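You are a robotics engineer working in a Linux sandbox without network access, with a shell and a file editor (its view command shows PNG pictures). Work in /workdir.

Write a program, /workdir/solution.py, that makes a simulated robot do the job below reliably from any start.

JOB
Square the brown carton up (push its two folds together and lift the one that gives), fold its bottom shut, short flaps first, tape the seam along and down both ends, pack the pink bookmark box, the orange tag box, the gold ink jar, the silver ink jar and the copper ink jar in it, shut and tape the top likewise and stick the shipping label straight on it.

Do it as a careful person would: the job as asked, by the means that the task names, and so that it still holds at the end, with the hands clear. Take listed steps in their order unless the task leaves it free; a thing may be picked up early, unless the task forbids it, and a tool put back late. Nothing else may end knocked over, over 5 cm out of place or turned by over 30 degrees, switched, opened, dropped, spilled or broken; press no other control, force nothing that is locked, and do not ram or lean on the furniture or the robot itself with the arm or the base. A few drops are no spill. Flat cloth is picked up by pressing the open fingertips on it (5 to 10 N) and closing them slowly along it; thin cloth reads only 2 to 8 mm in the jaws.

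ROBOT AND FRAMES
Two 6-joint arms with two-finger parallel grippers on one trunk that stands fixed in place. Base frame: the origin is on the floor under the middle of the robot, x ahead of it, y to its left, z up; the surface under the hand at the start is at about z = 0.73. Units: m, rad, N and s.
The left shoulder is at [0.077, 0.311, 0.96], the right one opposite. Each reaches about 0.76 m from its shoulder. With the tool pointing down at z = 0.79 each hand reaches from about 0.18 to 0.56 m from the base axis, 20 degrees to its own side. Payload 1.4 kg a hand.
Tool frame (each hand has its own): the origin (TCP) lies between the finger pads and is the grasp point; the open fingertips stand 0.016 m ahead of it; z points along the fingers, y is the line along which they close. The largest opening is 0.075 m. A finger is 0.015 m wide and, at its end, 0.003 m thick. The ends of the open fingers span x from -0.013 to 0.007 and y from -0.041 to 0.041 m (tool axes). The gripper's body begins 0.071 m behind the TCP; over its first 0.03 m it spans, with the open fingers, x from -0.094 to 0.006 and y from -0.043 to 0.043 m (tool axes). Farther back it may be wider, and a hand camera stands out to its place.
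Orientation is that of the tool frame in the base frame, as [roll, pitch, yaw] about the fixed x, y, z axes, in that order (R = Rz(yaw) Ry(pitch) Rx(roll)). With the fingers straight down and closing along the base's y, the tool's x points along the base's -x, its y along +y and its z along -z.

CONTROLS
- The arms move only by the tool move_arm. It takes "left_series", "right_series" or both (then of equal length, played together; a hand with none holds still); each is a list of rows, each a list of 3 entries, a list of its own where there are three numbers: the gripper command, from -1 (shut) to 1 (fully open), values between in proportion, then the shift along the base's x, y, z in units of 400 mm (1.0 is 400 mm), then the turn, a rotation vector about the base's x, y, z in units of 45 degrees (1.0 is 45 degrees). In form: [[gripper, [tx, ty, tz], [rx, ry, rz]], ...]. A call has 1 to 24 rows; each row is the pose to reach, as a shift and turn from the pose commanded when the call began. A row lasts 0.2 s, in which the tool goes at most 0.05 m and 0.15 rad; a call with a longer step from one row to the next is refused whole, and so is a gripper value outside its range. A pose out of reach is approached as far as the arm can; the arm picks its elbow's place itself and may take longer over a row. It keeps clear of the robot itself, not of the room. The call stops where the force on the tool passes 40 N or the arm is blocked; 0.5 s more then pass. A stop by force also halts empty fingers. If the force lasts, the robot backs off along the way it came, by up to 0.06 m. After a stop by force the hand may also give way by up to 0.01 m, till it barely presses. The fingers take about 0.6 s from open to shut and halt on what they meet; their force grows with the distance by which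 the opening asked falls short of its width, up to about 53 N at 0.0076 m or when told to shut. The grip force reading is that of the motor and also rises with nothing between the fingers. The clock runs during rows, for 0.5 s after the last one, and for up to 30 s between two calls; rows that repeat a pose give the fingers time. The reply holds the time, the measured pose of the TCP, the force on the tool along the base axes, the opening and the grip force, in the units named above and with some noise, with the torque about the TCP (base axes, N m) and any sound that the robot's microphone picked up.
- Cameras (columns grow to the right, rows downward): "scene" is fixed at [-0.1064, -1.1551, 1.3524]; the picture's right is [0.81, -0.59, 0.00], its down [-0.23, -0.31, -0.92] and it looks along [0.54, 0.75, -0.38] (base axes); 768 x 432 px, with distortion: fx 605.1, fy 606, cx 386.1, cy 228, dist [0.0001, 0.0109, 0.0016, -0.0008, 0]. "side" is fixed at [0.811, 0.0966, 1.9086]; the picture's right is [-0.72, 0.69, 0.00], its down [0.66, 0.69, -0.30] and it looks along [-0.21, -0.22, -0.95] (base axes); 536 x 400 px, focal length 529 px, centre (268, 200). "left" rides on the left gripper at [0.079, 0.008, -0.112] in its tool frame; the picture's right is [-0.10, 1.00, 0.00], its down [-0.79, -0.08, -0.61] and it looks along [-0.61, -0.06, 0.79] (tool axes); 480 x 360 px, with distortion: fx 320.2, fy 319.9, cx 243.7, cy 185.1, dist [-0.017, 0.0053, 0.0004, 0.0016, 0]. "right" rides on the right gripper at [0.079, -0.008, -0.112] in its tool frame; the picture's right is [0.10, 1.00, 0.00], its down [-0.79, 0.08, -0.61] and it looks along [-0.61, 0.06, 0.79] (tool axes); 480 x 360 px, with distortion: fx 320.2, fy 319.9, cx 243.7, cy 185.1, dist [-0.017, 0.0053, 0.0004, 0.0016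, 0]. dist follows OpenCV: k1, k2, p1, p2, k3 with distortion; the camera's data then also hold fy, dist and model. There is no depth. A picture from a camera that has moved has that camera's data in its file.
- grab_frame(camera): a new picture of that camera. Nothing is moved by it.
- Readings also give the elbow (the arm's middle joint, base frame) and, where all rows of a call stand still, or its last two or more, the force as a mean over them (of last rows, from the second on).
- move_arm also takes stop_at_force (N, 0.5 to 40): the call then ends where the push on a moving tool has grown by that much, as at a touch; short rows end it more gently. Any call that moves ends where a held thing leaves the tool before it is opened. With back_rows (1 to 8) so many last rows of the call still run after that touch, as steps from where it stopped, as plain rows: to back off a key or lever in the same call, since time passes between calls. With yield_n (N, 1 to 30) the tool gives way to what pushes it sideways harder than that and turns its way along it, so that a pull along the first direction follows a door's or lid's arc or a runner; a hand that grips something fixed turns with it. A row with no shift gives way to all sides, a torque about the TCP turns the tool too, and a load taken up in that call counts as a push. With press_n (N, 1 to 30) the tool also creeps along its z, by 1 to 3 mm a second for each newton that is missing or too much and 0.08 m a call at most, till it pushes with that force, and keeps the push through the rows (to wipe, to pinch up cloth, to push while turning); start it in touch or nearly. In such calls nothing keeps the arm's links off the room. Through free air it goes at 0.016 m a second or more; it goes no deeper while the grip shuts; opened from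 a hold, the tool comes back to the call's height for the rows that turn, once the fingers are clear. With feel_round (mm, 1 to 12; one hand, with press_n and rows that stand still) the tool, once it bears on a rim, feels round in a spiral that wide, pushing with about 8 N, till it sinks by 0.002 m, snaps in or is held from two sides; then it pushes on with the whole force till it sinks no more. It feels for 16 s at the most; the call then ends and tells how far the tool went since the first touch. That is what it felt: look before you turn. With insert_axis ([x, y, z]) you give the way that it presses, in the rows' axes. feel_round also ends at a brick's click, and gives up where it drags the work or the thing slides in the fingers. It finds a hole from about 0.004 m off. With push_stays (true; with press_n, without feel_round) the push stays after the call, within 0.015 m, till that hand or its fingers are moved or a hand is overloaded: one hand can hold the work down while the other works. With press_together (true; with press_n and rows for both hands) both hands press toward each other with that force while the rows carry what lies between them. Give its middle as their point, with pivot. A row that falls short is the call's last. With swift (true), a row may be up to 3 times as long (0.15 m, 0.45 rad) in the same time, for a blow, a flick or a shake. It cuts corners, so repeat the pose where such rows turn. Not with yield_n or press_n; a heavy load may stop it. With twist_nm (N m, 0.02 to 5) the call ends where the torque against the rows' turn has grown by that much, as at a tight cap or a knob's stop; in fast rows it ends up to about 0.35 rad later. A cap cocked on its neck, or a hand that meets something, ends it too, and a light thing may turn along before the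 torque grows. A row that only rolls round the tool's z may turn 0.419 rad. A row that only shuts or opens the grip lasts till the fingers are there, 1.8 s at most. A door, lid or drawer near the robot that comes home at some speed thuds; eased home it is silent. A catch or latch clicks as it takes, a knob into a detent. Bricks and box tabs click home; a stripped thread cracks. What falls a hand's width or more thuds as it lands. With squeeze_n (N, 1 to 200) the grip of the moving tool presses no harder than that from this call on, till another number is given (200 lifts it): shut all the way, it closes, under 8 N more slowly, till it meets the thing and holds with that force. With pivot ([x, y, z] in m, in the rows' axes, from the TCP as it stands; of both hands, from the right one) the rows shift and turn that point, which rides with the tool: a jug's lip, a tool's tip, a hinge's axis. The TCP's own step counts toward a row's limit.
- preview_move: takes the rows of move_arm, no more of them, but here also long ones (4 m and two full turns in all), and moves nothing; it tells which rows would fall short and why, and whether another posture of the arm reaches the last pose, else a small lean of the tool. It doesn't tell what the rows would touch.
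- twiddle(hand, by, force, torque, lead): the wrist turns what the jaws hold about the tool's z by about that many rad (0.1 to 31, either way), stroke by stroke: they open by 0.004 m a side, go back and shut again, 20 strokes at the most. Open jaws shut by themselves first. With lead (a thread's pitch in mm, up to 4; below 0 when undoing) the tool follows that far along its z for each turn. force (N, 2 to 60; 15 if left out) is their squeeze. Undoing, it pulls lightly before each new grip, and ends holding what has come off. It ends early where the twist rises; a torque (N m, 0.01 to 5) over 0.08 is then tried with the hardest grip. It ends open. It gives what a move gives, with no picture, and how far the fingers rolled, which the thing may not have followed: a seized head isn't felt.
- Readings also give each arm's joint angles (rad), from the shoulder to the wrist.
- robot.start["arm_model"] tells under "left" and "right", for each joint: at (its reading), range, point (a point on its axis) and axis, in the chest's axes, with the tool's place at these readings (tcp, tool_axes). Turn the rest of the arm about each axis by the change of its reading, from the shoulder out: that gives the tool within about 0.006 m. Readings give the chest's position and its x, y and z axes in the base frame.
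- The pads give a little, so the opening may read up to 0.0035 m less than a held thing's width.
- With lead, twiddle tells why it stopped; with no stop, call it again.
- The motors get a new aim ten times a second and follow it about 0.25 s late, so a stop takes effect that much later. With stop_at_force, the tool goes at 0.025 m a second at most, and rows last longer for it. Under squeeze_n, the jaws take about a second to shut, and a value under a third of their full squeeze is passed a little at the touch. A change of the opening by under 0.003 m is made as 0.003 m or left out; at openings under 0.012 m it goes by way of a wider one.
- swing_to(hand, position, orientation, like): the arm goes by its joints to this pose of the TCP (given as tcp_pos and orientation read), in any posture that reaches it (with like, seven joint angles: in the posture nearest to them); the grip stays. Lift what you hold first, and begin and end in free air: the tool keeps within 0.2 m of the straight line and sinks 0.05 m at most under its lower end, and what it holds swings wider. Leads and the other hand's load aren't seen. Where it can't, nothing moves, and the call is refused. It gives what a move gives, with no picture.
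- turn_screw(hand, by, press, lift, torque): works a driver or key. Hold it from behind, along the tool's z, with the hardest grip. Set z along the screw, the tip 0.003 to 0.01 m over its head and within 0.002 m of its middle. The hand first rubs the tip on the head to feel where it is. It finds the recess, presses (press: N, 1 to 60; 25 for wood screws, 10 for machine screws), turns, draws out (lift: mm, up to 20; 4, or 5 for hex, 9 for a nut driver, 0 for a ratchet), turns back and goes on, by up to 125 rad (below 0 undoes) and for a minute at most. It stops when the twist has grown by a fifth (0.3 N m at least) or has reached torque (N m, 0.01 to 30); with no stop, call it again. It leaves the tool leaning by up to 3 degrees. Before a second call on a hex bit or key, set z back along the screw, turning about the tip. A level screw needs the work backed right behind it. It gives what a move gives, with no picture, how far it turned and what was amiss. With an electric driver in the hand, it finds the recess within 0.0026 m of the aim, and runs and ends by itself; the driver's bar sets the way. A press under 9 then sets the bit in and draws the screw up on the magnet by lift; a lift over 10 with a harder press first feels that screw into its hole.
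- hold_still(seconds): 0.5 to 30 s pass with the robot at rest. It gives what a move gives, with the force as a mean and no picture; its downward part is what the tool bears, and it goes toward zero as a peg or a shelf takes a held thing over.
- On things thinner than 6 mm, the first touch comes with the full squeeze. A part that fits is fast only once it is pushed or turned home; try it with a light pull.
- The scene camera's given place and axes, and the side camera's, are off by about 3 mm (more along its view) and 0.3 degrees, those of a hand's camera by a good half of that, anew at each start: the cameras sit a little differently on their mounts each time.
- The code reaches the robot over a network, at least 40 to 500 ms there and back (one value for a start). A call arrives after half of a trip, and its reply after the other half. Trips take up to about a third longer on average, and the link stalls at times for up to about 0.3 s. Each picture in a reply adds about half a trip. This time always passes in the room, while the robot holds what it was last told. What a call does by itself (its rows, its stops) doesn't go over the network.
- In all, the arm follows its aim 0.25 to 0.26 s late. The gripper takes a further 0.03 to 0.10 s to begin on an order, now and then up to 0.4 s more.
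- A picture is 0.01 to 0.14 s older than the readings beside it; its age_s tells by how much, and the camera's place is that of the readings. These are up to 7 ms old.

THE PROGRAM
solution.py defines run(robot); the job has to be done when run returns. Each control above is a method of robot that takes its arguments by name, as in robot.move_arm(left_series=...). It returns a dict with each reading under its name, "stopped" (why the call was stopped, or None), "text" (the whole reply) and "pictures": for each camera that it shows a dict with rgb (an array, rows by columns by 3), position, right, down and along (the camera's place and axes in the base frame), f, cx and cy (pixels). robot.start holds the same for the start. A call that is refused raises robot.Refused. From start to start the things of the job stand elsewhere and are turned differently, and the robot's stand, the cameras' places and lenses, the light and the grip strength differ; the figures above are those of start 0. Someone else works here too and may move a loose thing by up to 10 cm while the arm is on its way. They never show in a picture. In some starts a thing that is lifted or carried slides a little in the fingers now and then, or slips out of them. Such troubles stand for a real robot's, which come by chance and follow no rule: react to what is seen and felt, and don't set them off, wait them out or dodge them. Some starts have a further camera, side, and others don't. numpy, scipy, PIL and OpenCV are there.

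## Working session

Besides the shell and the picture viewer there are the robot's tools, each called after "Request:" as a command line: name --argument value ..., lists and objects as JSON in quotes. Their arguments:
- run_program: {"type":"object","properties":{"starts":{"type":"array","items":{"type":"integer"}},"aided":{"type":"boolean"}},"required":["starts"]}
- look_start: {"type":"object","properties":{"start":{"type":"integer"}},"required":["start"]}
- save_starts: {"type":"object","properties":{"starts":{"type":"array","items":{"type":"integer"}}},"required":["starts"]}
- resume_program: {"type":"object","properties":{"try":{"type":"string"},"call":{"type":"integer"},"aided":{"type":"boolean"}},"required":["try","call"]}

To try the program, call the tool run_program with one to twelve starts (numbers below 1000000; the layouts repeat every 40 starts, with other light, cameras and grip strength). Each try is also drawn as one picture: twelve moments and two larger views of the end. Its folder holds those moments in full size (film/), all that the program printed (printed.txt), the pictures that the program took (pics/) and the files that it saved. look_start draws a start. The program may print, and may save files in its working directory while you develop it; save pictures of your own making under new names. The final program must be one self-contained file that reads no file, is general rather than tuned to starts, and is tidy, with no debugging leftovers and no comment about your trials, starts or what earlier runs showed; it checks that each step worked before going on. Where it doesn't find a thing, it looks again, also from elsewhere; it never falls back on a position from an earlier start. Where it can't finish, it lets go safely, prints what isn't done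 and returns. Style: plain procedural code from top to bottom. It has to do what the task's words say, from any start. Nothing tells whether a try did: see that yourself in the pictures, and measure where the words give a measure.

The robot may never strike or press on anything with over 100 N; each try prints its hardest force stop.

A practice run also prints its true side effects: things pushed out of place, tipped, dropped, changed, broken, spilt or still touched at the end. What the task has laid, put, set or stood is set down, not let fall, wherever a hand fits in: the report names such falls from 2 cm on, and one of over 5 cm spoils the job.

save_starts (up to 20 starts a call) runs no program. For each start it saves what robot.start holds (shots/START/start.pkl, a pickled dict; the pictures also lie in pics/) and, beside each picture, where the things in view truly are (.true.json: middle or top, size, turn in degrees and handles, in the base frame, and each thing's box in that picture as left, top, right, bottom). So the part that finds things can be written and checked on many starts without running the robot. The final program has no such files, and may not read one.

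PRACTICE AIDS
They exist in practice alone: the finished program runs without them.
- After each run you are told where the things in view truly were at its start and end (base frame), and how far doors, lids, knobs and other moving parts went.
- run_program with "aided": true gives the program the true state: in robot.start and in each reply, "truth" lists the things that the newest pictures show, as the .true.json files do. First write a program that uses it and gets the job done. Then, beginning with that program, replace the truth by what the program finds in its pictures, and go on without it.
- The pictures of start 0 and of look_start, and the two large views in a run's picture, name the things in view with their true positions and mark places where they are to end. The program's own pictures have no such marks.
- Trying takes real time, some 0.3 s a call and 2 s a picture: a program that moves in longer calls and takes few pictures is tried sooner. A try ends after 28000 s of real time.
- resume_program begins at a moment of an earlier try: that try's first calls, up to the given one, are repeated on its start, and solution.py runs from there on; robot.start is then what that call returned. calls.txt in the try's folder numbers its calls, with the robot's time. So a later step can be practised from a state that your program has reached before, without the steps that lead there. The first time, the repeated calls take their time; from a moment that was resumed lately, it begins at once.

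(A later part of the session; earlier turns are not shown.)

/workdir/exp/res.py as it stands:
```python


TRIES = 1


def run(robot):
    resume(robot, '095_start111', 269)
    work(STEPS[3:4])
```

```bash
cd /workdir && cat src/flaps.py
```

```text
# ---------------------------------------------------------------- folding the flaps

def bent(c, flaps, angle):
    angles = c['flaps'].copy()
    angles[list(flaps)] = angle
    return dict(c, flaps=angles)


def squared(c, k):
    """The carton once it is square, the wall of flap k having kept its middle."""
    s = dict(c, opened=90.0)
    return moved(s, by=hinge(c, k)[0] - hinge(s, k)[0])


def tuck_way(hand, c, k, steps, sweep):
    """The easiest way to take flap k between the fingers and fold it through steps of flap angle, hand angle and opening.
    Gives the poses, the first two of which lead to the flap, and the point of the outer finger that bears on it."""
    s, other = squared(c, k), S['want'][OTHER[hand]]
    at, reach, normal = flap_frame(s, k, 0)
    axis, along = cross(normal, reach), hinge(s, k)[1]
    spots = [0.054 * reach + along * side for side in np.linspace(-1, 1, 9) * (0.052 if k % 2 else 0.08)]
    p0, R0 = [np.concatenate(part) for part in zip(*[pinches(spot, normal, 0)['poses'] for spot in spots])]
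    keep = R0[..., 2] @ reach < -0.3
    p0, R0 = p0[keep], R0[keep]
    corner = np.where(R0[..., 0] @ reach < 0, 0.007, -0.004)[:, None] * EX + 0.016 * EZ
    ahead = (R0 @ corner[..., None])[..., 0]
    now = rot(EZ, bearing(hinge(c, k)[1]) - bearing(along)) @ rot(axis, c['flaps'][k])
    way = [(at + (p0 - ahead + back * (0.04 * reach - 0.015 * R0[..., 2])) @ now.T, now @ R0) for back in (1, 0)]
    costs = [pose_costs(hand, p, R, obstacles('carton') + plates(c), other, 0.04) for p, R in way]
    for flap, angle, opening in steps:
        p = at + (p0 + CARD / 2 * normal) @ rot(axis, flap).T - (ahead + opening / 2 * normal) @ rot(axis, angle).T
        way.append((p, rot(axis, angle) @ R0))
        rest = [b for i, b in enumerate(plates(s)) if i != 4 + k]
        costs.append(pose_costs(hand, *way[-1], obstacles('carton'), other, opening, soft=rest))
    costs.append(pose_costs(hand, *way[-1], obstacles('carton') + sweep, None, opening))
    i = (np.max(costs, 0) + 0.1 * np.sum(costs, 0)).argmin()
    log('tuck', k, 'cost %.1f' % np.array(costs)[:, i].max(), np.array(costs)[:, i].round(0))
    return [(p[i], R[i]) for p, R in way], corner[i], np.sign(R0[i][:, 1] @ normal) * EY


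def tuck(hand, k, last, sweep=()):
    """Bends a flap in between the fingers, then opens them and pushes it on to its last angle with the outer one."""
    c, most = S['carton'], 68 if k in (0, 2) else 57
    held = [(a, a, CARD) for a in np.linspace(c['flaps'][k], most, 5)]
    pushed = [(a, a - back, opening) for a, back, opening in zip(np.linspace(most, 84 if k % 2 else 77, 5)[1:], (8, 22, 38, 55), (0.012, 0.019, 0.027, 0.035))]
    pushed += [((85 + last) / 2, 20, 0.035), (last, 15, 0.035)] if k % 2 else [(last, 12, 0.035)]
    (near, start, *way), corner, outer = tuck_way(hand, c, k, held + pushed, list(sweep))
    open_to(hand, 0.04)
    travel(hand, near)
    settle(hand, tries=1)
    go(hand, start, step=0.01)
    must(grip(hand, 0, rows=4, squeeze_n=40) > 0.001, 'the fingers missed the flap')
    must(go(hand, way[0] + (-(3 if k % 2 else 5.5) * EZ,), *way[1:5], turn=0.08), 'the flap does not fold')
    note_carton(bent(c, [k], max(c['flaps'][k], 30)))
    for (angle, _, opening), pose in zip(pushed, way[5:]):
        open_to(hand, opening)
        S['point'][hand] = corner + opening / 2 * outer
        # A short flap that is still steep is only pressed down, as the empty carton would slide away from a push.
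        steep = k % 2 and angle < 85
        go(hand, shifted(pose, -0.004 * steep * EZ) + (-(4 if k % 2 else 6) / np.sin(np.radians(angle)) * EZ,), step=0.01, turn=0.08, rest=0)
        settle(hand, tol=0.004, tries=0 if steep else 2)
    must(np.linalg.norm(tip(hand) - pose[0] - pose[1] @ S['point'][hand]) < 0.018, 'the flap does not fold')
    note_carton(bent(squared(c, k), [k], last))
    return way[-2]


def leave_flap(hand, k, above):
    S['trim'][hand] *= 0
    out = hinge(S['carton'], k)[2]
    go(hand, shifted(above, 0.004 * EZ) + (0 * EZ,), shifted(above, 0.03 * EZ + 0.005 * out), step=0.008)
    S['point'][hand] = TIP
    withdraw(hand, (hinge(S['carton'], k)[0][2] + 0.1 - tip(hand)[2]) * EZ + 0.01 * out)
    note_carton(bent(S['carton'], [k], 0.55 * S['carton']['flaps'][k] - 5))


def crease(k):
    """Pushes a short flap into the carton and pinches it against its wall, so that it stays down."""
    c = S['carton']
    at, along, out, end = hinge(c, k)
    p, R = [np.concatenate(part) for part in zip(*[pinches(at + along * side, out, 0)['poses'] for side in np.arange(-0.045, 0.046, 0.015)])]
    p, R = p[R[..., 2] @ end < -0.7] - 0.016 * R[R[..., 2] @ end < -0.7][..., 2], R[R[..., 2] @ end < -0.7]
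    steps = [(0.07, 0.008, 0.075), (0.025, 0.008, 0.075), (0, 0.016, 0.075), (-0.032, 0.02, 0.075), (-0.032, 0.012, 0.045), (-0.032, 0.004, 0.02), (-0.032, 0.003, 0.006)]
    boxes = obstacles('carton') + [b for i, b in enumerate(plates(c)) if i not in (4 + k, k % 4)]
    costs = [pose_costs('right', p + height * end - inward * out, R, boxes, None, opening) for height, inward, opening in steps]
    i = (np.max(costs, 0) + 0.1 * np.sum(costs, 0)).argmin()
    log('crease', k, 'cost %.1f' % np.array(costs)[:, i].max(), np.array(costs)[:, i].round(0))
    way = [(p[i] + height * end - inward * out, R[i]) for height, inward, _ in steps]
    open_to('right', 0.075)
    travel('right', way[0])
    settle('right', tries=1)
    S['point']['right'] = vec(0.001, -0.038 * np.sign(R[i][:, 1] @ out), 0.016)
    go('right', way[1], way[2] + (-3 * EZ,), way[3] + (-4 * EZ,), step=0.01)
    for j in (4, 5, 6):
        open_to('right', steps[j][2])
        go('right', way[j] + (-2 * EZ,), step=0.005, rest=2)
    for j in (5, 4, 3):
        open_to('right', steps[j][2])
        go('right', way[j], step=0.005)
    go('right', way[2] + (0 * EZ,), way[1], step=0.006)
    go('right', way[0])
    S['point']['right'] = TIP
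    note_carton(bent(c, [k], 88))


def seam(c, end):
    """The middle of the shut end's outer face and the direction along it, away from the left arm."""
    u = c['axes'][:, 0]
    return (hinge(c, 4 * end)[0] + hinge(c, 4 * end + 2)[0]) / 2 + CARD / 2 * EZ, u * np.sign(u @ (c['middle'] - shoulder('left')))


def press_pose(end, height, back=0.075):
    """The left hand over the near end of the seam, a finger on either side of it."""
    middle, along = seam(S['carton'], end)
    return tip_at(middle - back * along + height * EZ, frame(along - EZ, -EZ), FACE)


def press_flaps(end):
    """The left hand's open fingers, one on each long flap, press both shut and stay there."""
    across, bias = cross(EZ, seam(S['carton'], end)[1]), np.zeros(3)
    open_to('left', 0.075)
    travel('left', shifted(press_pose(end, 0.075), -0.006 * across))
    settle('left', tries=2)
    S['point']['left'] = FACE
    for height, aside, opening, force in ((0.048, -0.006, 0.075, 0), (0.03, 0.005, 0.075, 1.5), (0.018, 0.01, 0.068, 3.5), (0.008, 0.008, 0.058, 5.5),
                                          (0, 0.004, 0.05, 8), (0, 0.004, 0.05, 13)):
        open_to('left', opening)
        p, R = shifted(press_pose(end, height), aside * across)
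        press('left', (p + bias, R), force)
        miss = p + R @ FACE - tip('left')
        bias = np.clip(bias + 0.6 * miss, -0.015, 0.015) * vec(1, 1, 0)
        log('   press', height, (-1000 * miss @ shaft(S['carton'])[0]).round(0))
    must(np.linalg.norm(miss) < 0.028 and miss[2] > -0.008, 'the long flaps do not go down')
    note_carton(bent(S['carton'], range(4 * end, 4 * end + 4), 90))


def bear(hand, spots, force, others, sweep=()):
    """Presses down on the easiest of some spots of the carton, clear of the other arm at these joint angles."""
    p, R = [np.concatenate(part) for part in zip(*[touching(spot, tool_axes(), -EZ) for spot in spots])]
    boxes = obstacles('carton') + list(sweep)
    cost = np.max([pose_costs(hand, p, R, boxes, q, 0, plates(S['carton'])) for q in others], 0) + 3 * (1 + R[:, 2, 2]) ** 2
    cost += pose_costs(hand, p + 0.04 * EZ, R, boxes) + (give(hand, p, R, force * EZ) / 0.05) ** 2
    hold = p[cost.argmin()], R[cost.argmin()]
    log('bear', hand, 'cost %.1f' % cost.min())
    S['point'][hand], S['grip'][hand] = TIP, -1
    travel(hand, shifted(hold, 0.035 * EZ))
    settle(hand, tries=1)
    go(hand, shifted(hold, 0.004 * EZ), step=0.01, rest=0)
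    press(hand, hold, force)


def lift_off(hand, by=0.03 * EZ):
    go(hand, shifted(goal(hand), by) + (0 * EZ,), step=0.01)
    S['point'][hand] = TIP


def sweep_of(k):
    return [plates(bent(S['carton'], [k], a))[4 + k] for a in (0, 20, 35, 50, 65, 80)]


def fold_flaps(end):
    """The near short flap is creased so that it stays down; the right hand holds the far one, then the first long one, while the left folds on."""
    c = S['carton']
    along = seam(c, end)[1]
    across = cross(EZ, along)
    near, far = sorted((4 * end + 1, 4 * end + 3), key=lambda k: hinge(c, k)[0] @ along)
    second, first = sorted((4 * end, 4 * end + 2), key=lambda k: hinge(c, k)[0] @ across)
    if c['flaps'][[first, second]].max() < 25:
        if c['flaps'][near] < 45:
            leave_flap('right', near, tuck('right', near, 120))
            see_carton()
        crease(near)
        stand(end, 1.4)
        mark('creased')
        above = tuck('right', far, 98, sweep_of(first))
        see_carton()
    if c['flaps'][first] < 38:
        above_first = tuck('left', first, 86)
        if S['push']['right'].any():
            leave_flap('right', far, above)
        note_carton(bent(S['carton'], [near, far], 90))
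        see_carton()
        middle, along = seam(S['carton'], end)
        bear('right', [middle + s * along + (0.031 if end else 0.036) * cross(EZ, along) for s in (0.03, 0.055, 0.08)], 10,
             [S['want']['left'], joints('left', *press_pose(end, 0.075))], sweep_of(second))
        leave_flap('left', first, above_first)
        note_carton(bent(S['carton'], [first], 90))
        see_carton()
        mark('first')
    if c['flaps'][second] < 38:
        leave_flap('left', second, tuck('left', second, 86))
        see_carton()
    press_flaps(end)
    if S['push']['right'].any():
        lift_off('right')
    see_carton([first, second])
    must(S['carton']['flaps'][[first, second]].min() > 45, 'a long flap is still up')
    note_carton(bent(S['carton'], [first, second], 90))
```

```bash
cd /workdir && cat m.sh; echo ---; cat r.sh; echo ---; cat mv.sh; echo ---; cat src/base.py
```

```text
#!/bin/bash
cd /workdir; ./mk.sh src/base.py src/dbg.py src/carton.py exp/common.py $(for f in see things survey square turn flaps gun pack label main; do [ -f src/$f.py ] && echo src/$f.py; done) exp/$1.py
---
#!/bin/bash
# r.sh run n first last : builds a program that resumes there with these steps
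cd /workdir; cat > exp/res.py <<E


TRIES = ${5:-2}


def run(robot):
    resume(robot, '$1', $2)
    work(STEPS[$3:$4])
E
./m.sh res
---
#!/bin/bash
# mv.sh run from-regex skip n
cd /workdir; d=$(ls -d runs/$1* | tail -1); sed -n "/$2/,\$p" $d/log.txt | sed -E 's/\. /  /g; s/\.\]/]/g; s/ +/ /g; s/\[ /[/g' | cut -c1-${W:-150} | tail -n +${3:-1} | head -${4:-40}
---
import numpy as np
import cv2
from scipy.ndimage import map_coordinates
from scipy.optimize import least_squares
from scipy.spatial.transform import Rotation

S = {}
HANDS = ('left', 'right')
OTHER = {'left': 'right', 'right': 'left'}
EX, EY, EZ = np.eye(3)
TABLE = 0.73
LOW = np.array([-2.58, -1.535, 0.035, -1.535, -1.535, -2.059])
HIGH = np.array([2.58, 2.059, 3.05, 1.535, 1.535, 2.059])
DRAG = np.radians([0.42, 1.0, 1.0, 1.0, 1.1, 0.85])
STIFF = np.array([80.0, 80.0, 80.0, 10.0, 10.0, 10.0])
TIP = np.array([0.001, 0.0, 0.016])
TIP_CORNERS = np.array([[x, y, 0.016] for x in (-0.004, 0.007) for y in (-0.002, 0.002)])


class Trouble(Exception):
    pass


# ---------------------------------------------------------------- geometry

def vec(*a):
    return np.array(a, float)


def unit(v):
    v = np.asarray(v, float)
    return v / np.linalg.norm(v)


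def heading(deg):
    return vec(np.cos(np.radians(deg)), np.sin(np.radians(deg)), 0)


def bearing(v):
    return np.degrees(np.arctan2(v[1], v[0]))


def wrap(deg, period=360):
    return (deg + period / 2) % period - period / 2


def from_rotvec(v):
    a = np.sqrt(v[0] * v[0] + v[1] * v[1] + v[2] * v[2])
    if a < 1e-12:
        return np.eye(3)
    K = np.array([[0, -v[2], v[1]], [v[2], 0, -v[0]], [-v[1], v[0], 0]]) / a
    return np.eye(3) + np.sin(a) * K + (1 - np.cos(a)) * K @ K


def rot(axis, deg):
    return from_rotvec(unit(axis) * np.radians(deg))


def turns(axis, a):
    """Rotations about base axis number axis, for an array of angles."""
    M, i, j = np.zeros(np.shape(a) + (3, 3)), (axis + 1) % 3, (axis + 2) % 3
    M[..., axis, axis] = 1
    M[..., i, i] = M[..., j, j] = np.cos(a)
    M[..., j, i], M[..., i, j] = np.sin(a), -np.sin(a)
    return M


def rotvec(R):
    return Rotation.from_matrix(R).as_rotvec()


def cross(a, b):
    return vec(a[1] * b[2] - a[2] * b[1], a[2] * b[0] - a[0] * b[2], a[0] * b[1] - a[1] * b[0])


def frame(z, x):
    z = unit(z)
    x = unit(np.asarray(x, float) - z * np.dot(x, z))
    return np.stack([x, cross(z, x), z], 1)


def between(a, b, t):
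    return a[0] + (b[0] - a[0]) * t, from_rotvec(rotvec(b[1] @ a[1].T) * t) @ a[1]


def shifted(a, by):
    return a[0] + by, a[1]


def within(outer, inner):
    return outer[0] + outer[1] @ inner[0], outer[1] @ inner[1]


def tip_at(p, R, tip=TIP):
    return np.asarray(p, float) - R @ tip, R


def touching(p, R, into):
    """The tool pose whose shut fingertips just meet a surface at p, pressing along into."""
    ahead = ((TIP_CORNERS - TIP) @ (into @ R)[..., None]).max(-2)
    return p - ahead * into - R @ TIP, R


# ---------------------------------------------------------------- the arms' model

def shoulder(hand):
    return vec(0.06, 0.3 if hand == 'left' else -0.3, 0.96)


def links(hand, q):
    """Elbow, wrist and tool pose of the nominal arm at these joint angles."""
    turn, upper, lower = turns(2, q[..., 0]), q[..., 1, None], q[..., 1, None] + q[..., 2, None] - 0.2402
    ahead = turn[..., 0]
    elbow = shoulder(hand) + (0.02 + 0.264 * np.sin(upper)) * ahead + 0.264 * np.cos(upper) * EZ
    wrist = elbow + 0.2522 * (np.sin(lower) * ahead + np.cos(lower) * EZ)
    link = turn @ turns(1, q[..., 1] + q[..., 2] + q[..., 3] - np.pi / 2)
    R = (link @ turns(2, q[..., 4]) @ turns(0, q[..., 5]))[..., ::-1] * vec(-1, 1, 1)
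    return elbow, wrist, wrist + 0.074 * link[..., 0] + 0.1663 * R[..., 2] + 0.044 * R[..., 0], R


def forward(hand, q):
    return links(hand, q)[2:]


def inverse(hand, p, R):
    """The joint angles of the nominal arm for a tool pose; the elbow comes out beyond straight where it is too far."""
    x, z = R[..., 0], R[..., 2]
    w = p - 0.1663 * z - 0.044 * x - shoulder(hand)
    q1 = np.arctan2(w[..., 1], w[..., 0])
    turn = turns(2, q1)
    q5 = np.arcsin(np.clip((z * turn[..., 1]).sum(-1), -1, 1))
    pitch = (np.arctan2(-z[..., 2], (z * turn[..., 0]).sum(-1)) + 2) % (2 * np.pi) - 2
    link = turn @ turns(1, pitch) @ turns(2, q5)
    q6 = np.arctan2((x * link[..., 1]).sum(-1), -(x * link[..., 2]).sum(-1))
    r, h = np.hypot(w[..., 0], w[..., 1]) - 0.02 - 0.074 * np.cos(pitch), w[..., 2] + 0.074 * np.sin(pitch)
    c = (r * r + h * h - 0.264 ** 2 - 0.2522 ** 2) / (2 * 0.264 * 0.2522)
    bend = np.where(c < 1, np.arccos(np.clip(c, -1, 1)), 1 - c)
    q2 = np.arctan2(r, h) - np.arctan2(0.2522 * np.sin(bend), 0.264 + 0.2522 * np.cos(bend))
    q3 = bend + 0.2402
    return np.stack([q1, q2, q3, pitch - (q2 + q3 - np.pi / 2), q5, q6], -1)


def true_pose(hand, q, fault=None):
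    """Where the tool really is at these joint readings, given the arm's joint offsets and the shift and tilt of its base."""
    fault = S['fault'][hand] if fault is None else fault
    p, R = forward(hand, q + fault[:6])
    B = from_rotvec(vec(fault[9], fault[10], 0))
    return shoulder(hand) + (p - shoulder(hand)) @ B.T + fault[6:9], B @ R


def joints(hand, p, R):
    """The joint readings that bring the tool to a true pose."""
    fault = S['fault'][hand]
    B = from_rotvec(vec(-fault[9], -fault[10], 0))
    return inverse(hand, shoulder(hand) + (p - fault[6:9] - shoulder(hand)) @ B.T, B @ R) - fault[:6]


def strain(hand, q, force, point):
    """How far the soft joints must be led for a point of the tool to push with this force."""
    p, R = forward(hand, q + np.vstack([np.zeros(6), np.eye(6) * 1e-4]))
    tips = p + R @ point
    return (tips[1:] - tips[0]) @ force / 1e-4 / STIFF


def sag(hand, q, push):
    return strain(hand, q, push, S['point'][hand]) + strain(hand, q, S['load'][hand][3] * EZ, S['load'][hand][:3])


def lead(hand, at, force, point=TIP):
    """How far the tool's aim must lie beyond a pose for a point of it to push with this force."""
    q = joints(hand, *at)
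    return np.linalg.norm(forward(hand, q + strain(hand, q, force, point))[0] - forward(hand, q)[0])


def slack(q):
    """How far the joints stay from their ends (rad); below 0 they are out of range."""
    return np.minimum(np.minimum(q - LOW, HIGH - q).min(-1), q[..., 2] - 0.45)


def room(hand, p, R):
    return slack(joints(hand, p, R))


def read_pose(hand, reply=None):
    r = reply or S['last']
    return vec(*r[hand + '_tcp_pos']), Rotation.from_euler('xyz', r[hand + '_orientation']).as_matrix()


def read_joints(hand):
    return inverse(hand, *read_pose(hand))


def pose(hand):
    return true_pose(hand, read_joints(hand))


def goal(hand):
    return true_pose(hand, S['want'][hand])


def tip(hand):
    p, R = pose(hand)
    return p + R @ S['point'][hand]


def lag(hand):
    p, R = goal(hand)
    return np.linalg.norm(tip(hand) - p - R @ S['point'][hand])


def width(hand):
    return S['last'][hand + '_gripper_width']


# ---------------------------------------------------------------- moving

def begin(robot):
    S.update(robot=robot, last=robot.start, things={}, at={}, maybe=[], taken={}, packed=[], attempt=0, heard='', cast={}, nudge={}, fixed=[name for name in robot.start['pictures'] if name not in HANDS])
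    for key in ('aim', 'want'):
        S[key] = {h: read_joints(h) for h in HANDS}
    for key, n in (('fault', 11), ('way', 6), ('trim', 6), ('push', 3), ('load', 4), ('held', (0, 4))):
        S[key] = {h: np.zeros(n) for h in HANDS}
    S['grip'] = {h: 1.0 for h in HANDS}
    S['point'] = {h: TIP for h in HANDS}


def steps(a, b, step, turn):
    return max(1, int(np.ceil(max(np.linalg.norm(b[0] - a[0]) / step, np.linalg.norm(rotvec(b[1] @ a[1].T)) / turn))))


def play(plan, **options):
    """Runs equally long lists of (joint angles, push) for one hand or both, leading each joint by its friction and load."""
    aims = {}
    for h, path in plan.items():
        if min(slack(q) for q, _ in path) < min(0.02, slack(S['want'][h]) - 0.03):
            raise Trouble('a pose is out of the %s arm\'s reach' % h)
    for h, path in plan.items():
        aims[h] = [forward(h, S['aim'][h])]
        for q, push in path:
            S['way'][h] = np.clip(S['way'][h] + (q - S['want'][h]) / 0.005, -1, 1)
            S['trim'][h] = S['trim'][h] * np.exp(-np.abs(q - S['want'][h]).max() / 0.6)
            more = DRAG * S['way'][h] + S['trim'][h] + sag(h, q, push)
            aims[h].append(forward(h, np.clip(q + more, np.maximum(LOW + 0.01, vec(-9, -9, 0.3, -9, -9, -9)), HIGH - 0.01)))
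            S['want'][h], S['push'][h] = q, push
    rows = []
    for i in range(len(path)):
        n = max(steps(a[i], a[i + 1], 0.049, 0.147) for a in aims.values())
        rows += [{h: between(a[i], a[i + 1], (k + 1) / n) for h, a in aims.items()} for k in range(n)]
    for i in range(0, len(rows), 24):
        series = {}
        for h in plan:
            p0, R0 = forward(h, S['aim'][h])
            series[h + '_series'] = [[float(S['grip'][h]), ((row[h][0] - p0) / 0.4).tolist(), (rotvec(row[h][1] @ R0.T) / (np.pi / 4)).tolist()]
                                     for row in rows[i:i + 24]]
            S['aim'][h] = inverse(h, *rows[i:i + 24][-1][h])
        reply = S['last'] = S['robot'].move_arm(**series, **options)
        trace(reply, plan)
        S['heard'] += str(reply.get('heard'))
        if reply['stopped'] or 'out of reach' in reply['text']:
            take_stock(plan, reply['stopped'])
            return False
    return True


def take_stock(moved, stopped):
    """After a call has ended early. A stop takes the lead off both arms, so the one that stood by has to press down anew."""
    for hand in HANDS:
        q = read_joints(hand)
        if stopped:
            S['aim'][hand] = q
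        elif hand in moved:
            S['aim'][hand] = q + DRAG * np.sign(S['aim'][hand] - q) + sag(hand, q, S['push'][hand])
        if hand in moved:
            S['want'][hand] = q
            for key in ('way', 'trim', 'push'):
                S[key][hand] = S[key][hand] * 0
    for hand in HANDS:
        if stopped and S['push'][hand].any():
            S['push'][hand] = S['push'][hand] * EZ
            stay(hand)
    S['last']['stopped'] = stopped


def move(step=0.03, turn=0.12, rest=1, options=None, **ways):
    """Moves one hand or both along straight lines through lists of (place, axes) or (place, axes, push); two lists go together."""
    count, plan = max(len(w) for w in ways.values()), {h: [] for h in ways}
    for h, way in ways.items():
        way = [goal(h) + (S['push'][h],)] + list(way) + [way[-1]] * (count - len(way))
        for i in range(count):
            way[i + 1] = (tuple(way[i + 1]) + way[i][2:])[:3]
        ways[h] = way
    for i in range(count):
        n = max(max(steps(w[i], w[i + 1], step, turn), int(np.ceil(np.linalg.norm(w[i + 1][2] - w[i][2]) / 2))) for w in ways.values())
        for h, w in ways.items():
            plan[h] += [(joints(h, *between(w[i], w[i + 1], t)), w[i][2] + (w[i + 1][2] - w[i][2]) * t) for t in np.arange(1, n + 1) / n]
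    return play({h: path + path[-1:] * rest for h, path in plan.items()}, **(options or {}))


def go(hand, *poses, **kw):
    return move(**{hand: poses}, **kw)


def must(done, what):
    if not done:
        raise Trouble(what)


def push(**forces):
    return move(**{h: [goal(h) + (f,)] for h, f in forces.items()})


def press(hand, at, force):
    """Presses down at a pose with as much of a force as the soft arm gives without taking itself for blocked."""
    force = min(force, force * 0.075 / (lead(hand, at, -force * EZ, S['point'][hand]) + 1e-9))
    must(any(go(hand, at + (-share * force * EZ,), step=0.01) for share in (1, 0.7)), 'the %s hand cannot press there' % hand)


def stay(*hands, rows=2, **options):
    return play({h: [(S['want'][h], S['push'][h])] * rows for h in hands}, **options)


def settle(*hands, tol=0.0015, tries=3):
    """Leads the joints of hands in free air on till they stand where they are wanted."""
    for _ in range(tries):
        off = [h for h in hands if lag(h) > tol]
        if not off:
            return
        for h in off:
            miss = S['want'][h] - read_joints(h)
            miss[np.abs(miss) < 0.002] = 0
            way = S['way'][h]
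            S['trim'][h] = np.clip(S['trim'][h] + 0.8 * miss * np.abs(way), -0.12, 0.12)
            S['way'][h] = np.where(miss == 0, way, np.sign(miss) * np.where(way * miss > 0, 1, 0.7))
        stay(*off)


def open_to(hand, opening):
    """Sets the opening that the fingers take with the next move."""
    S['grip'][hand] = np.clip(opening / 0.0375 - 1, -1, 1)


def grip(hand, opening, rows=3, **options):
    open_to(hand, opening)
    stay(hand, rows=rows, **options)
    return width(hand)


# ---------------------------------------------------------------- planning

def box(middle, axes, half):
    return np.asarray(middle, float), axes, np.asarray(half, float)


def obstacles(*but):
    """The table, the robot's trunk and the known things as boxes, without those named."""
    fixed = [box([0.7, 0, TABLE - 0.2], np.eye(3), [0.55, 2, 0.2]), box([-0.12, 0, 0.59], np.eye(3), [0.3, 0.42, 0.3]),
             box([-0.19, 0, 0.9], np.eye(3), [0.3, 0.35, 0.1])]
    return fixed + [b for name, boxes in S['things'].items() if name not in but for b in boxes]


def hand_shape(hand, opening=None):
    """Balls that cover a hand and what it holds: tool x, y, z, radius and the gap that each should keep."""
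    half = ((S['grip'][hand] + 1) * 0.0375 if opening is None else opening) / 2
    balls = []
    for d in np.arange(0.012, 0.088, 0.005):
        thick = 0.002 + 0.176 * d + 0.18 * max(0, d - 0.025)
        balls += [[x, y, 0.016 - d, 0, 0.13 * d] for x in (0.007, -0.004 - 0.9 * d) for y in (-half - thick, half + thick)]
    balls += [[0.002 - 0.45 * d, side * (half + 0.36 * d - 0.012), 0.016 - d, 0.01, 0.008] for d in (0.05, 0.072) for side in (-1, 1)]
    balls += [[x, y, -0.086, 0.016, 0.012] for x in (-0.08, -0.056, -0.032, -0.008) for y in (-0.03, 0, 0.03)]
    balls += [[0.079, 0, -0.115, 0.02, 0.012], [0.05, 0, -0.125, 0.01, 0.012], [0.02, 0, -0.13, 0.012, 0.012]]
    balls += [[-0.044, 0, z, 0.036, 0.015] for z in (-0.125, -0.166, -0.2)]
    return np.vstack([balls, np.c_[S['held'][hand], np.full(len(S['held'][hand]), 0.012)]])


def arm_balls(hand, q, shape):
    """The middles of the balls of a hand and its arm at joint readings q, with their radii and gaps."""
    p, R = true_pose(hand, q)
    q = q + S['fault'][hand][:6]
    elbow, wrist = links(hand, q)[:2]
    link = turns(2, q[..., 0]) @ turns(1, q[..., 1] + q[..., 2] + q[..., 3] - np.pi / 2)
    motor = [wrist + link @ vec(x, 0, z) for x, z in ((0.074, 0.052), (0.074, 0.084), (0.035, 0.03))]
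    arm = np.stack(motor + [wrist + (elbow - wrist) * t for t in (0, 0.25, 0.5, 0.75, 1)] + [elbow + (shoulder(hand) - elbow) * t for t in (0.2, 0.4)], -2)
    middles = np.concatenate([p[..., None, :] + shape[:, :3] @ R.swapaxes(-1, -2), arm], -2)
    return middles, np.r_[shape[:, 3], [0.033] * 3, [0.045] * 4, [0.06, 0.06, 0.05]], np.r_[shape[:, 4], [0.02] * 10]


def gaps(middles, boxes):
    """The distance of points from the nearest box; below 0 inside."""
    flat = middles.reshape(-1, 3).astype(np.float32)
    best = np.full(len(flat), np.inf, np.float32)
    for middle, axes, half in boxes:
        d = np.abs(flat @ axes.astype(np.float32) - (middle @ axes).astype(np.float32)) - half.astype(np.float32)
        outside = np.maximum(d, 0)
        best = np.minimum(best, np.sqrt(np.einsum('ij,ij->i', outside, outside)) + np.minimum(np.maximum(np.maximum(d[:, 0], d[:, 1]), d[:, 2]), 0))
    return best.reshape(middles.shape[:-1])


def apart(middles, hand, q):
    """The distance of points from an arm that stands at q."""
    others, radii, _ = arm_balls(hand, q, hand_shape(hand))
    keep = np.r_[np.arange(0, 64, 7), np.arange(64, len(radii))]
    d = np.sqrt(np.maximum((middles ** 2).sum(-1)[..., None] - 2 * middles @ others[keep].T + (others[keep] ** 2).sum(-1), 0))
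    return (d - np.maximum(radii[keep], 0.012)).min(-1)


def crowding(hand, q, other):
    """The least distance from the axis of one hand to that of the other arm; the robot stops where it falls to about 0.12."""
    lines = []
    for h, angles in ((hand, q), (OTHER[hand], other)):
        elbow, wrist, p, R = links(h, angles)
        lines.append([np.stack([p, p + R @ vec(-0.044, 0, -0.086), p + R @ vec(-0.044, 0, -0.166)], -2)[..., None, :],
                      np.stack([elbow + (end - elbow) * t for end in (wrist, shoulder(h)) for t in np.arange(0, 0.9, 0.2)], -2)[..., None, :, :]])
    return np.minimum(*[np.linalg.norm(a[0] - b[1], axis=-1).min((-2, -1)) for a, b in (lines, lines[::-1])])


def give(hand, p, R, force):
    """About how far the soft wrist gives when the tool pushes with a force."""
    lever = p - links(hand, joints(hand, p, R))[1]
    return np.linalg.norm(np.cross(lever, force), axis=-1) * np.linalg.norm(lever, axis=-1) / STIFF[3]


def tool_axes():
    """Orientations of the tool all over the lower half of the sphere."""
    if 'axes' not in S:
        S['axes'] = np.array([rot(heading(az + 90), -tilt) @ frame(-EZ, heading(spin))
                              for tilt in range(0, 91, 10) for az in np.linspace(0, 360, int(24 * np.sin(np.radians(tilt))) + 1, endpoint=False)
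                              for spin in range(0, 360, 20)])
    return S['axes']


def pose_costs(hand, p, R, boxes, other=None, opening=None, soft=()):
    """What speaks against each of many tool poses: joints near their ends, boxes and the other arm too near.
    The fingers' ends may touch the soft boxes."""
    q = joints(hand, p, R)
    free = slack(q)
    cost, ok = np.full(len(q), np.inf), free > 0.08
    if ok.any():
        middles, radii, gap = arm_balls(hand, q[ok], hand_shape(hand, opening))
        d = gaps(middles, boxes)
        if len(soft):
            d[:, 12:] = np.minimum(d[:, 12:], gaps(middles[:, 12:], soft) + 0.003)
        wrist = np.linalg.norm((middles[:, -7] - shoulder(hand))[:, :2], axis=1)
        cost[ok] = (np.maximum(0.45 - free[ok], 0) / 0.25) ** 2 + (np.maximum(0.16 - wrist, 0) / 0.03) ** 2
        cost[ok] += (np.maximum(0.16 - np.linalg.norm(middles[:, 64:86] - shoulder(hand), axis=-1).min(-1), 0) / 0.02) ** 2
        if other is not None:
            d = np.minimum(d, apart(middles, OTHER[hand], other) - 0.01)
            cost[ok] += (np.maximum(0.16 - crowding(hand, q[ok], other), 0) / 0.01) ** 2
        clear = ((d - radii) / gap).min(-1)
        cost[ok] += (np.maximum(1.3 - clear, 0) / 0.6) ** 2 + (np.maximum(0.5 - clear, 0) / 0.12) ** 2
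    return cost


def touches(at, into, **more):
    """A stage at which the shut fingertips meet a surface."""
    return dict(poses=touching(at, tool_axes(), into), opening=0, **more)


def pinches(at, normal, opening, **more):
    """A stage at which the fingers close along a normal."""
    first = frame(cross(normal, vec(0.3, 0.2, 1)), normal)[:, [1, 0, 2]] * vec(-1, 1, 1)
    R = np.array([rot(normal, a) @ first * flip for a in range(0, 360, 5) for flip in (vec(1, 1, 1), vec(-1, -1, 1))])
    return dict(poses=(np.tile(at, (len(R), 1)), R), opening=opening, **more)


def plan(hand, stages):
    """Picks a tool pose for each stage, so that the hand keeps clear and turns little.
    A stage holds poses, opening and boxes, and perhaps soft (boxes), other (the other arm's joints),
    off (a shift that the tool must be able to make), force (with which it is to push) and extra (a cost for each pose)."""
    layers = []
    for stage in stages:
        p, R = stage['poses']
        cost = (give(hand, p, R, stage.get('force', np.zeros(3))) / 0.02) ** 2 + stage.get('extra', 0)
        for at in [p] + ([p + stage['off']] if 'off' in stage else []):
            cost = cost + pose_costs(hand, at, R, stage['boxes'], stage.get('other'), stage['opening'], stage.get('soft', ()))
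        keep = np.argsort(cost)[:500]
        keep = keep[cost[keep] < 60]
        if not len(keep):
            return None, np.inf
        total, came = cost[keep], None
        if layers:
            before, sofar, _ = layers[-1]
            swing = np.arccos(np.clip((R[keep].reshape(-1, 9) @ before[1].reshape(-1, 9).T - 1) / 2, -1, 1))
            options = sofar + (swing / 0.5) ** 2 + 0.6 * swing + 100 * (swing > 0.9)
            came, total = options.argmin(1), total + options.min(1)
        layers.append(((p[keep], R[keep]), total, came))
    k, poses = layers[-1][1].argmin(), []
    cost = layers[-1][1][k]
    for (p, R), _, came in layers[::-1]:
        poses.insert(0, (p[k], R[k]))
        k = k if came is None else came[k]
    return poses, cost


def easiest(hand, ways, boxes, opening=None):
    """Of (extra cost, list of poses), the list that the arm can follow most easily, with its cost."""
    p, R = [np.array([at[i] for _, way in ways for at in way]) for i in (0, 1)]
    costs = pose_costs(hand, p, R, boxes, None, opening).reshape(len(ways), -1).max(1) + [extra for extra, _ in ways]
    return ways[costs.argmin()][1], costs.min()


def joint_line(corners, step):
    path = [corners[0][None]]
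    for a, b in zip(corners, corners[1:]):
        n = int(np.abs(b - a).max() / step) + 1
        path.append(a + (b - a) * np.arange(1, n + 1)[:, None] / n)
    return np.vstack(path)


def travel(hand, target, roughly=False):
    """Takes a hand by its joints to a pose, on a way that keeps clear of the things and of the other arm.
    Where the robot will not go the whole way, it tries another; roughly, it is content with as far as it got."""
    for k in range(3):
        if play({hand: [(q, np.zeros(3)) for q in free_way(hand, joints(hand, *target), k)]}) or roughly:
            return
        must(not S['last']['stopped'], 'the %s arm was stopped on its way' % hand)
    raise Trouble('the %s arm does not get where it should' % hand)


def free_way(hand, q1, seed):
    """Joint angles that lead to q1 clear of everything; with seed 0, the straight way is among those tried."""
    boxes, shape = obstacles(), hand_shape(hand)
    shape = np.vstack([shape, np.r_[TIP, 0.008, 0]])

    def clearance(q):
        (middles, radii, _), other = arm_balls(hand, q, shape), S['want'][OTHER[hand]]
        return np.minimum((np.minimum(gaps(middles, boxes), apart(middles, OTHER[hand], other) - 0.01) - radii).min(-1), crowding(hand, q, other) - 0.125)

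    q0 = S['want'][hand]
    ends = np.maximum(clearance(np.array([q0, q1])), 0.004)
    ways, chance = [[q0, q1]][seed:], np.random.default_rng(seed)
    for k in range(80 * seed, 300):
        lift = [vec(0, -chance.uniform(0, 0.25 + k / 300), 0, 0, 0, 0) + chance.normal(0, 0.04 + k / 900, 6) for _ in range(2)]
        t = chance.uniform(0, 0.4, 2) * (k % 2)
        ways.append([q0, q0 + (q1 - q0) * t[0] + lift[0], q1 + (q0 - q1) * t[1] + lift[1], q1])
    best = -np.inf, None
    for way in sorted(ways, key=lambda w: np.linalg.norm(np.diff(w, axis=0), axis=1).sum()):
        q = joint_line(way, 0.04)[1:]
        if slack(q).min() < min(0.08, slack(q0), slack(q1)):
            continue
        need = np.minimum(0.03, np.minimum(ends[0] - 0.003 + 0.06 * np.abs(q - q0).max(1), ends[1] - 0.003 + 0.06 * np.abs(q - q1).max(1)))
        best = max(best, ((clearance(q) - need).min(), way), key=lambda b: b[0])
        if best[0] >= 0:
            break
    log('travel', hand, round(best[0], 3), ends.round(3))
    if best[0] < -0.02:
        raise Trouble('the %s arm finds no free way' % hand)
    return list(joint_line(best[1], 0.1)[1:]) + [q1]


def let_off(hand):
    """Notes that a hand holds nothing."""
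    S['held'][hand], S['load'][hand] = np.zeros((0, 4)), np.zeros(4)
    S['taken'].pop(hand, None)


def withdraw(hand, by, step=0.03):
    """Shifts the fingertips, leaning the tool as far as the arm needs to get there."""
    p, R = goal(hand)
    axis = cross(p - shoulder(hand), EZ)
    poses = [tip_at(p + R @ TIP + by, rot(axis, lean) @ R) for lean in (0, 6, -6, 12, -12, 18, 26, 34)]
    return go(hand, max(poses, key=lambda pose: min(room(hand, *pose), 0.15)) + (np.zeros(3),), step=step)


def park(hand):
    way = heading(10 if hand == 'left' else -25)
    travel(hand, tip_at(shoulder(hand) + 0.33 * way + 0.03 * EZ, frame(0.5 * way - EZ, -way)))
    if lag(hand) > 0.018:
        log('resync', hand, lag(hand))
        take_stock([hand], None)


def camera_mount(hand):
    """The hand camera's place and its axes (right, down, along) in the tool frame."""
    s = 1 if hand == 'left' else -1
    right, along = vec(-0.10 * s, 1, 0), unit(vec(-0.61, -0.06 * s, 0.79))
    right = unit(right - along * (right @ along))
    return vec(0.079, 0.008 * s, -0.112), np.stack([right, cross(along, right), along], 1)


def aim_camera(hand, target, toward, distance):
    """Brings a hand's camera to look at a target, as nearly along toward as the arm allows."""
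    at, axes = camera_mount(hand)
    sight = unit(axes @ vec(0, -0.22, 1))
    R = np.concatenate([tool_axes()] * 3)
    far = distance * np.repeat([1, 0.85, 1.2], len(tool_axes()))
    p = target - far[:, None] * (R @ sight) - R @ at
    cost = pose_costs(hand, p, R, obstacles(), S['want'][OTHER[hand]], 0.075) + 12 * (1 - R @ sight @ unit(toward)) + np.abs(far / distance - 1) * 2
    i = cost.argmin()
    log('aim', hand, cost[i].round(1), (R[i] @ sight).round(2), far[i])
    travel(hand, (p[i], R[i]), roughly=True)
```

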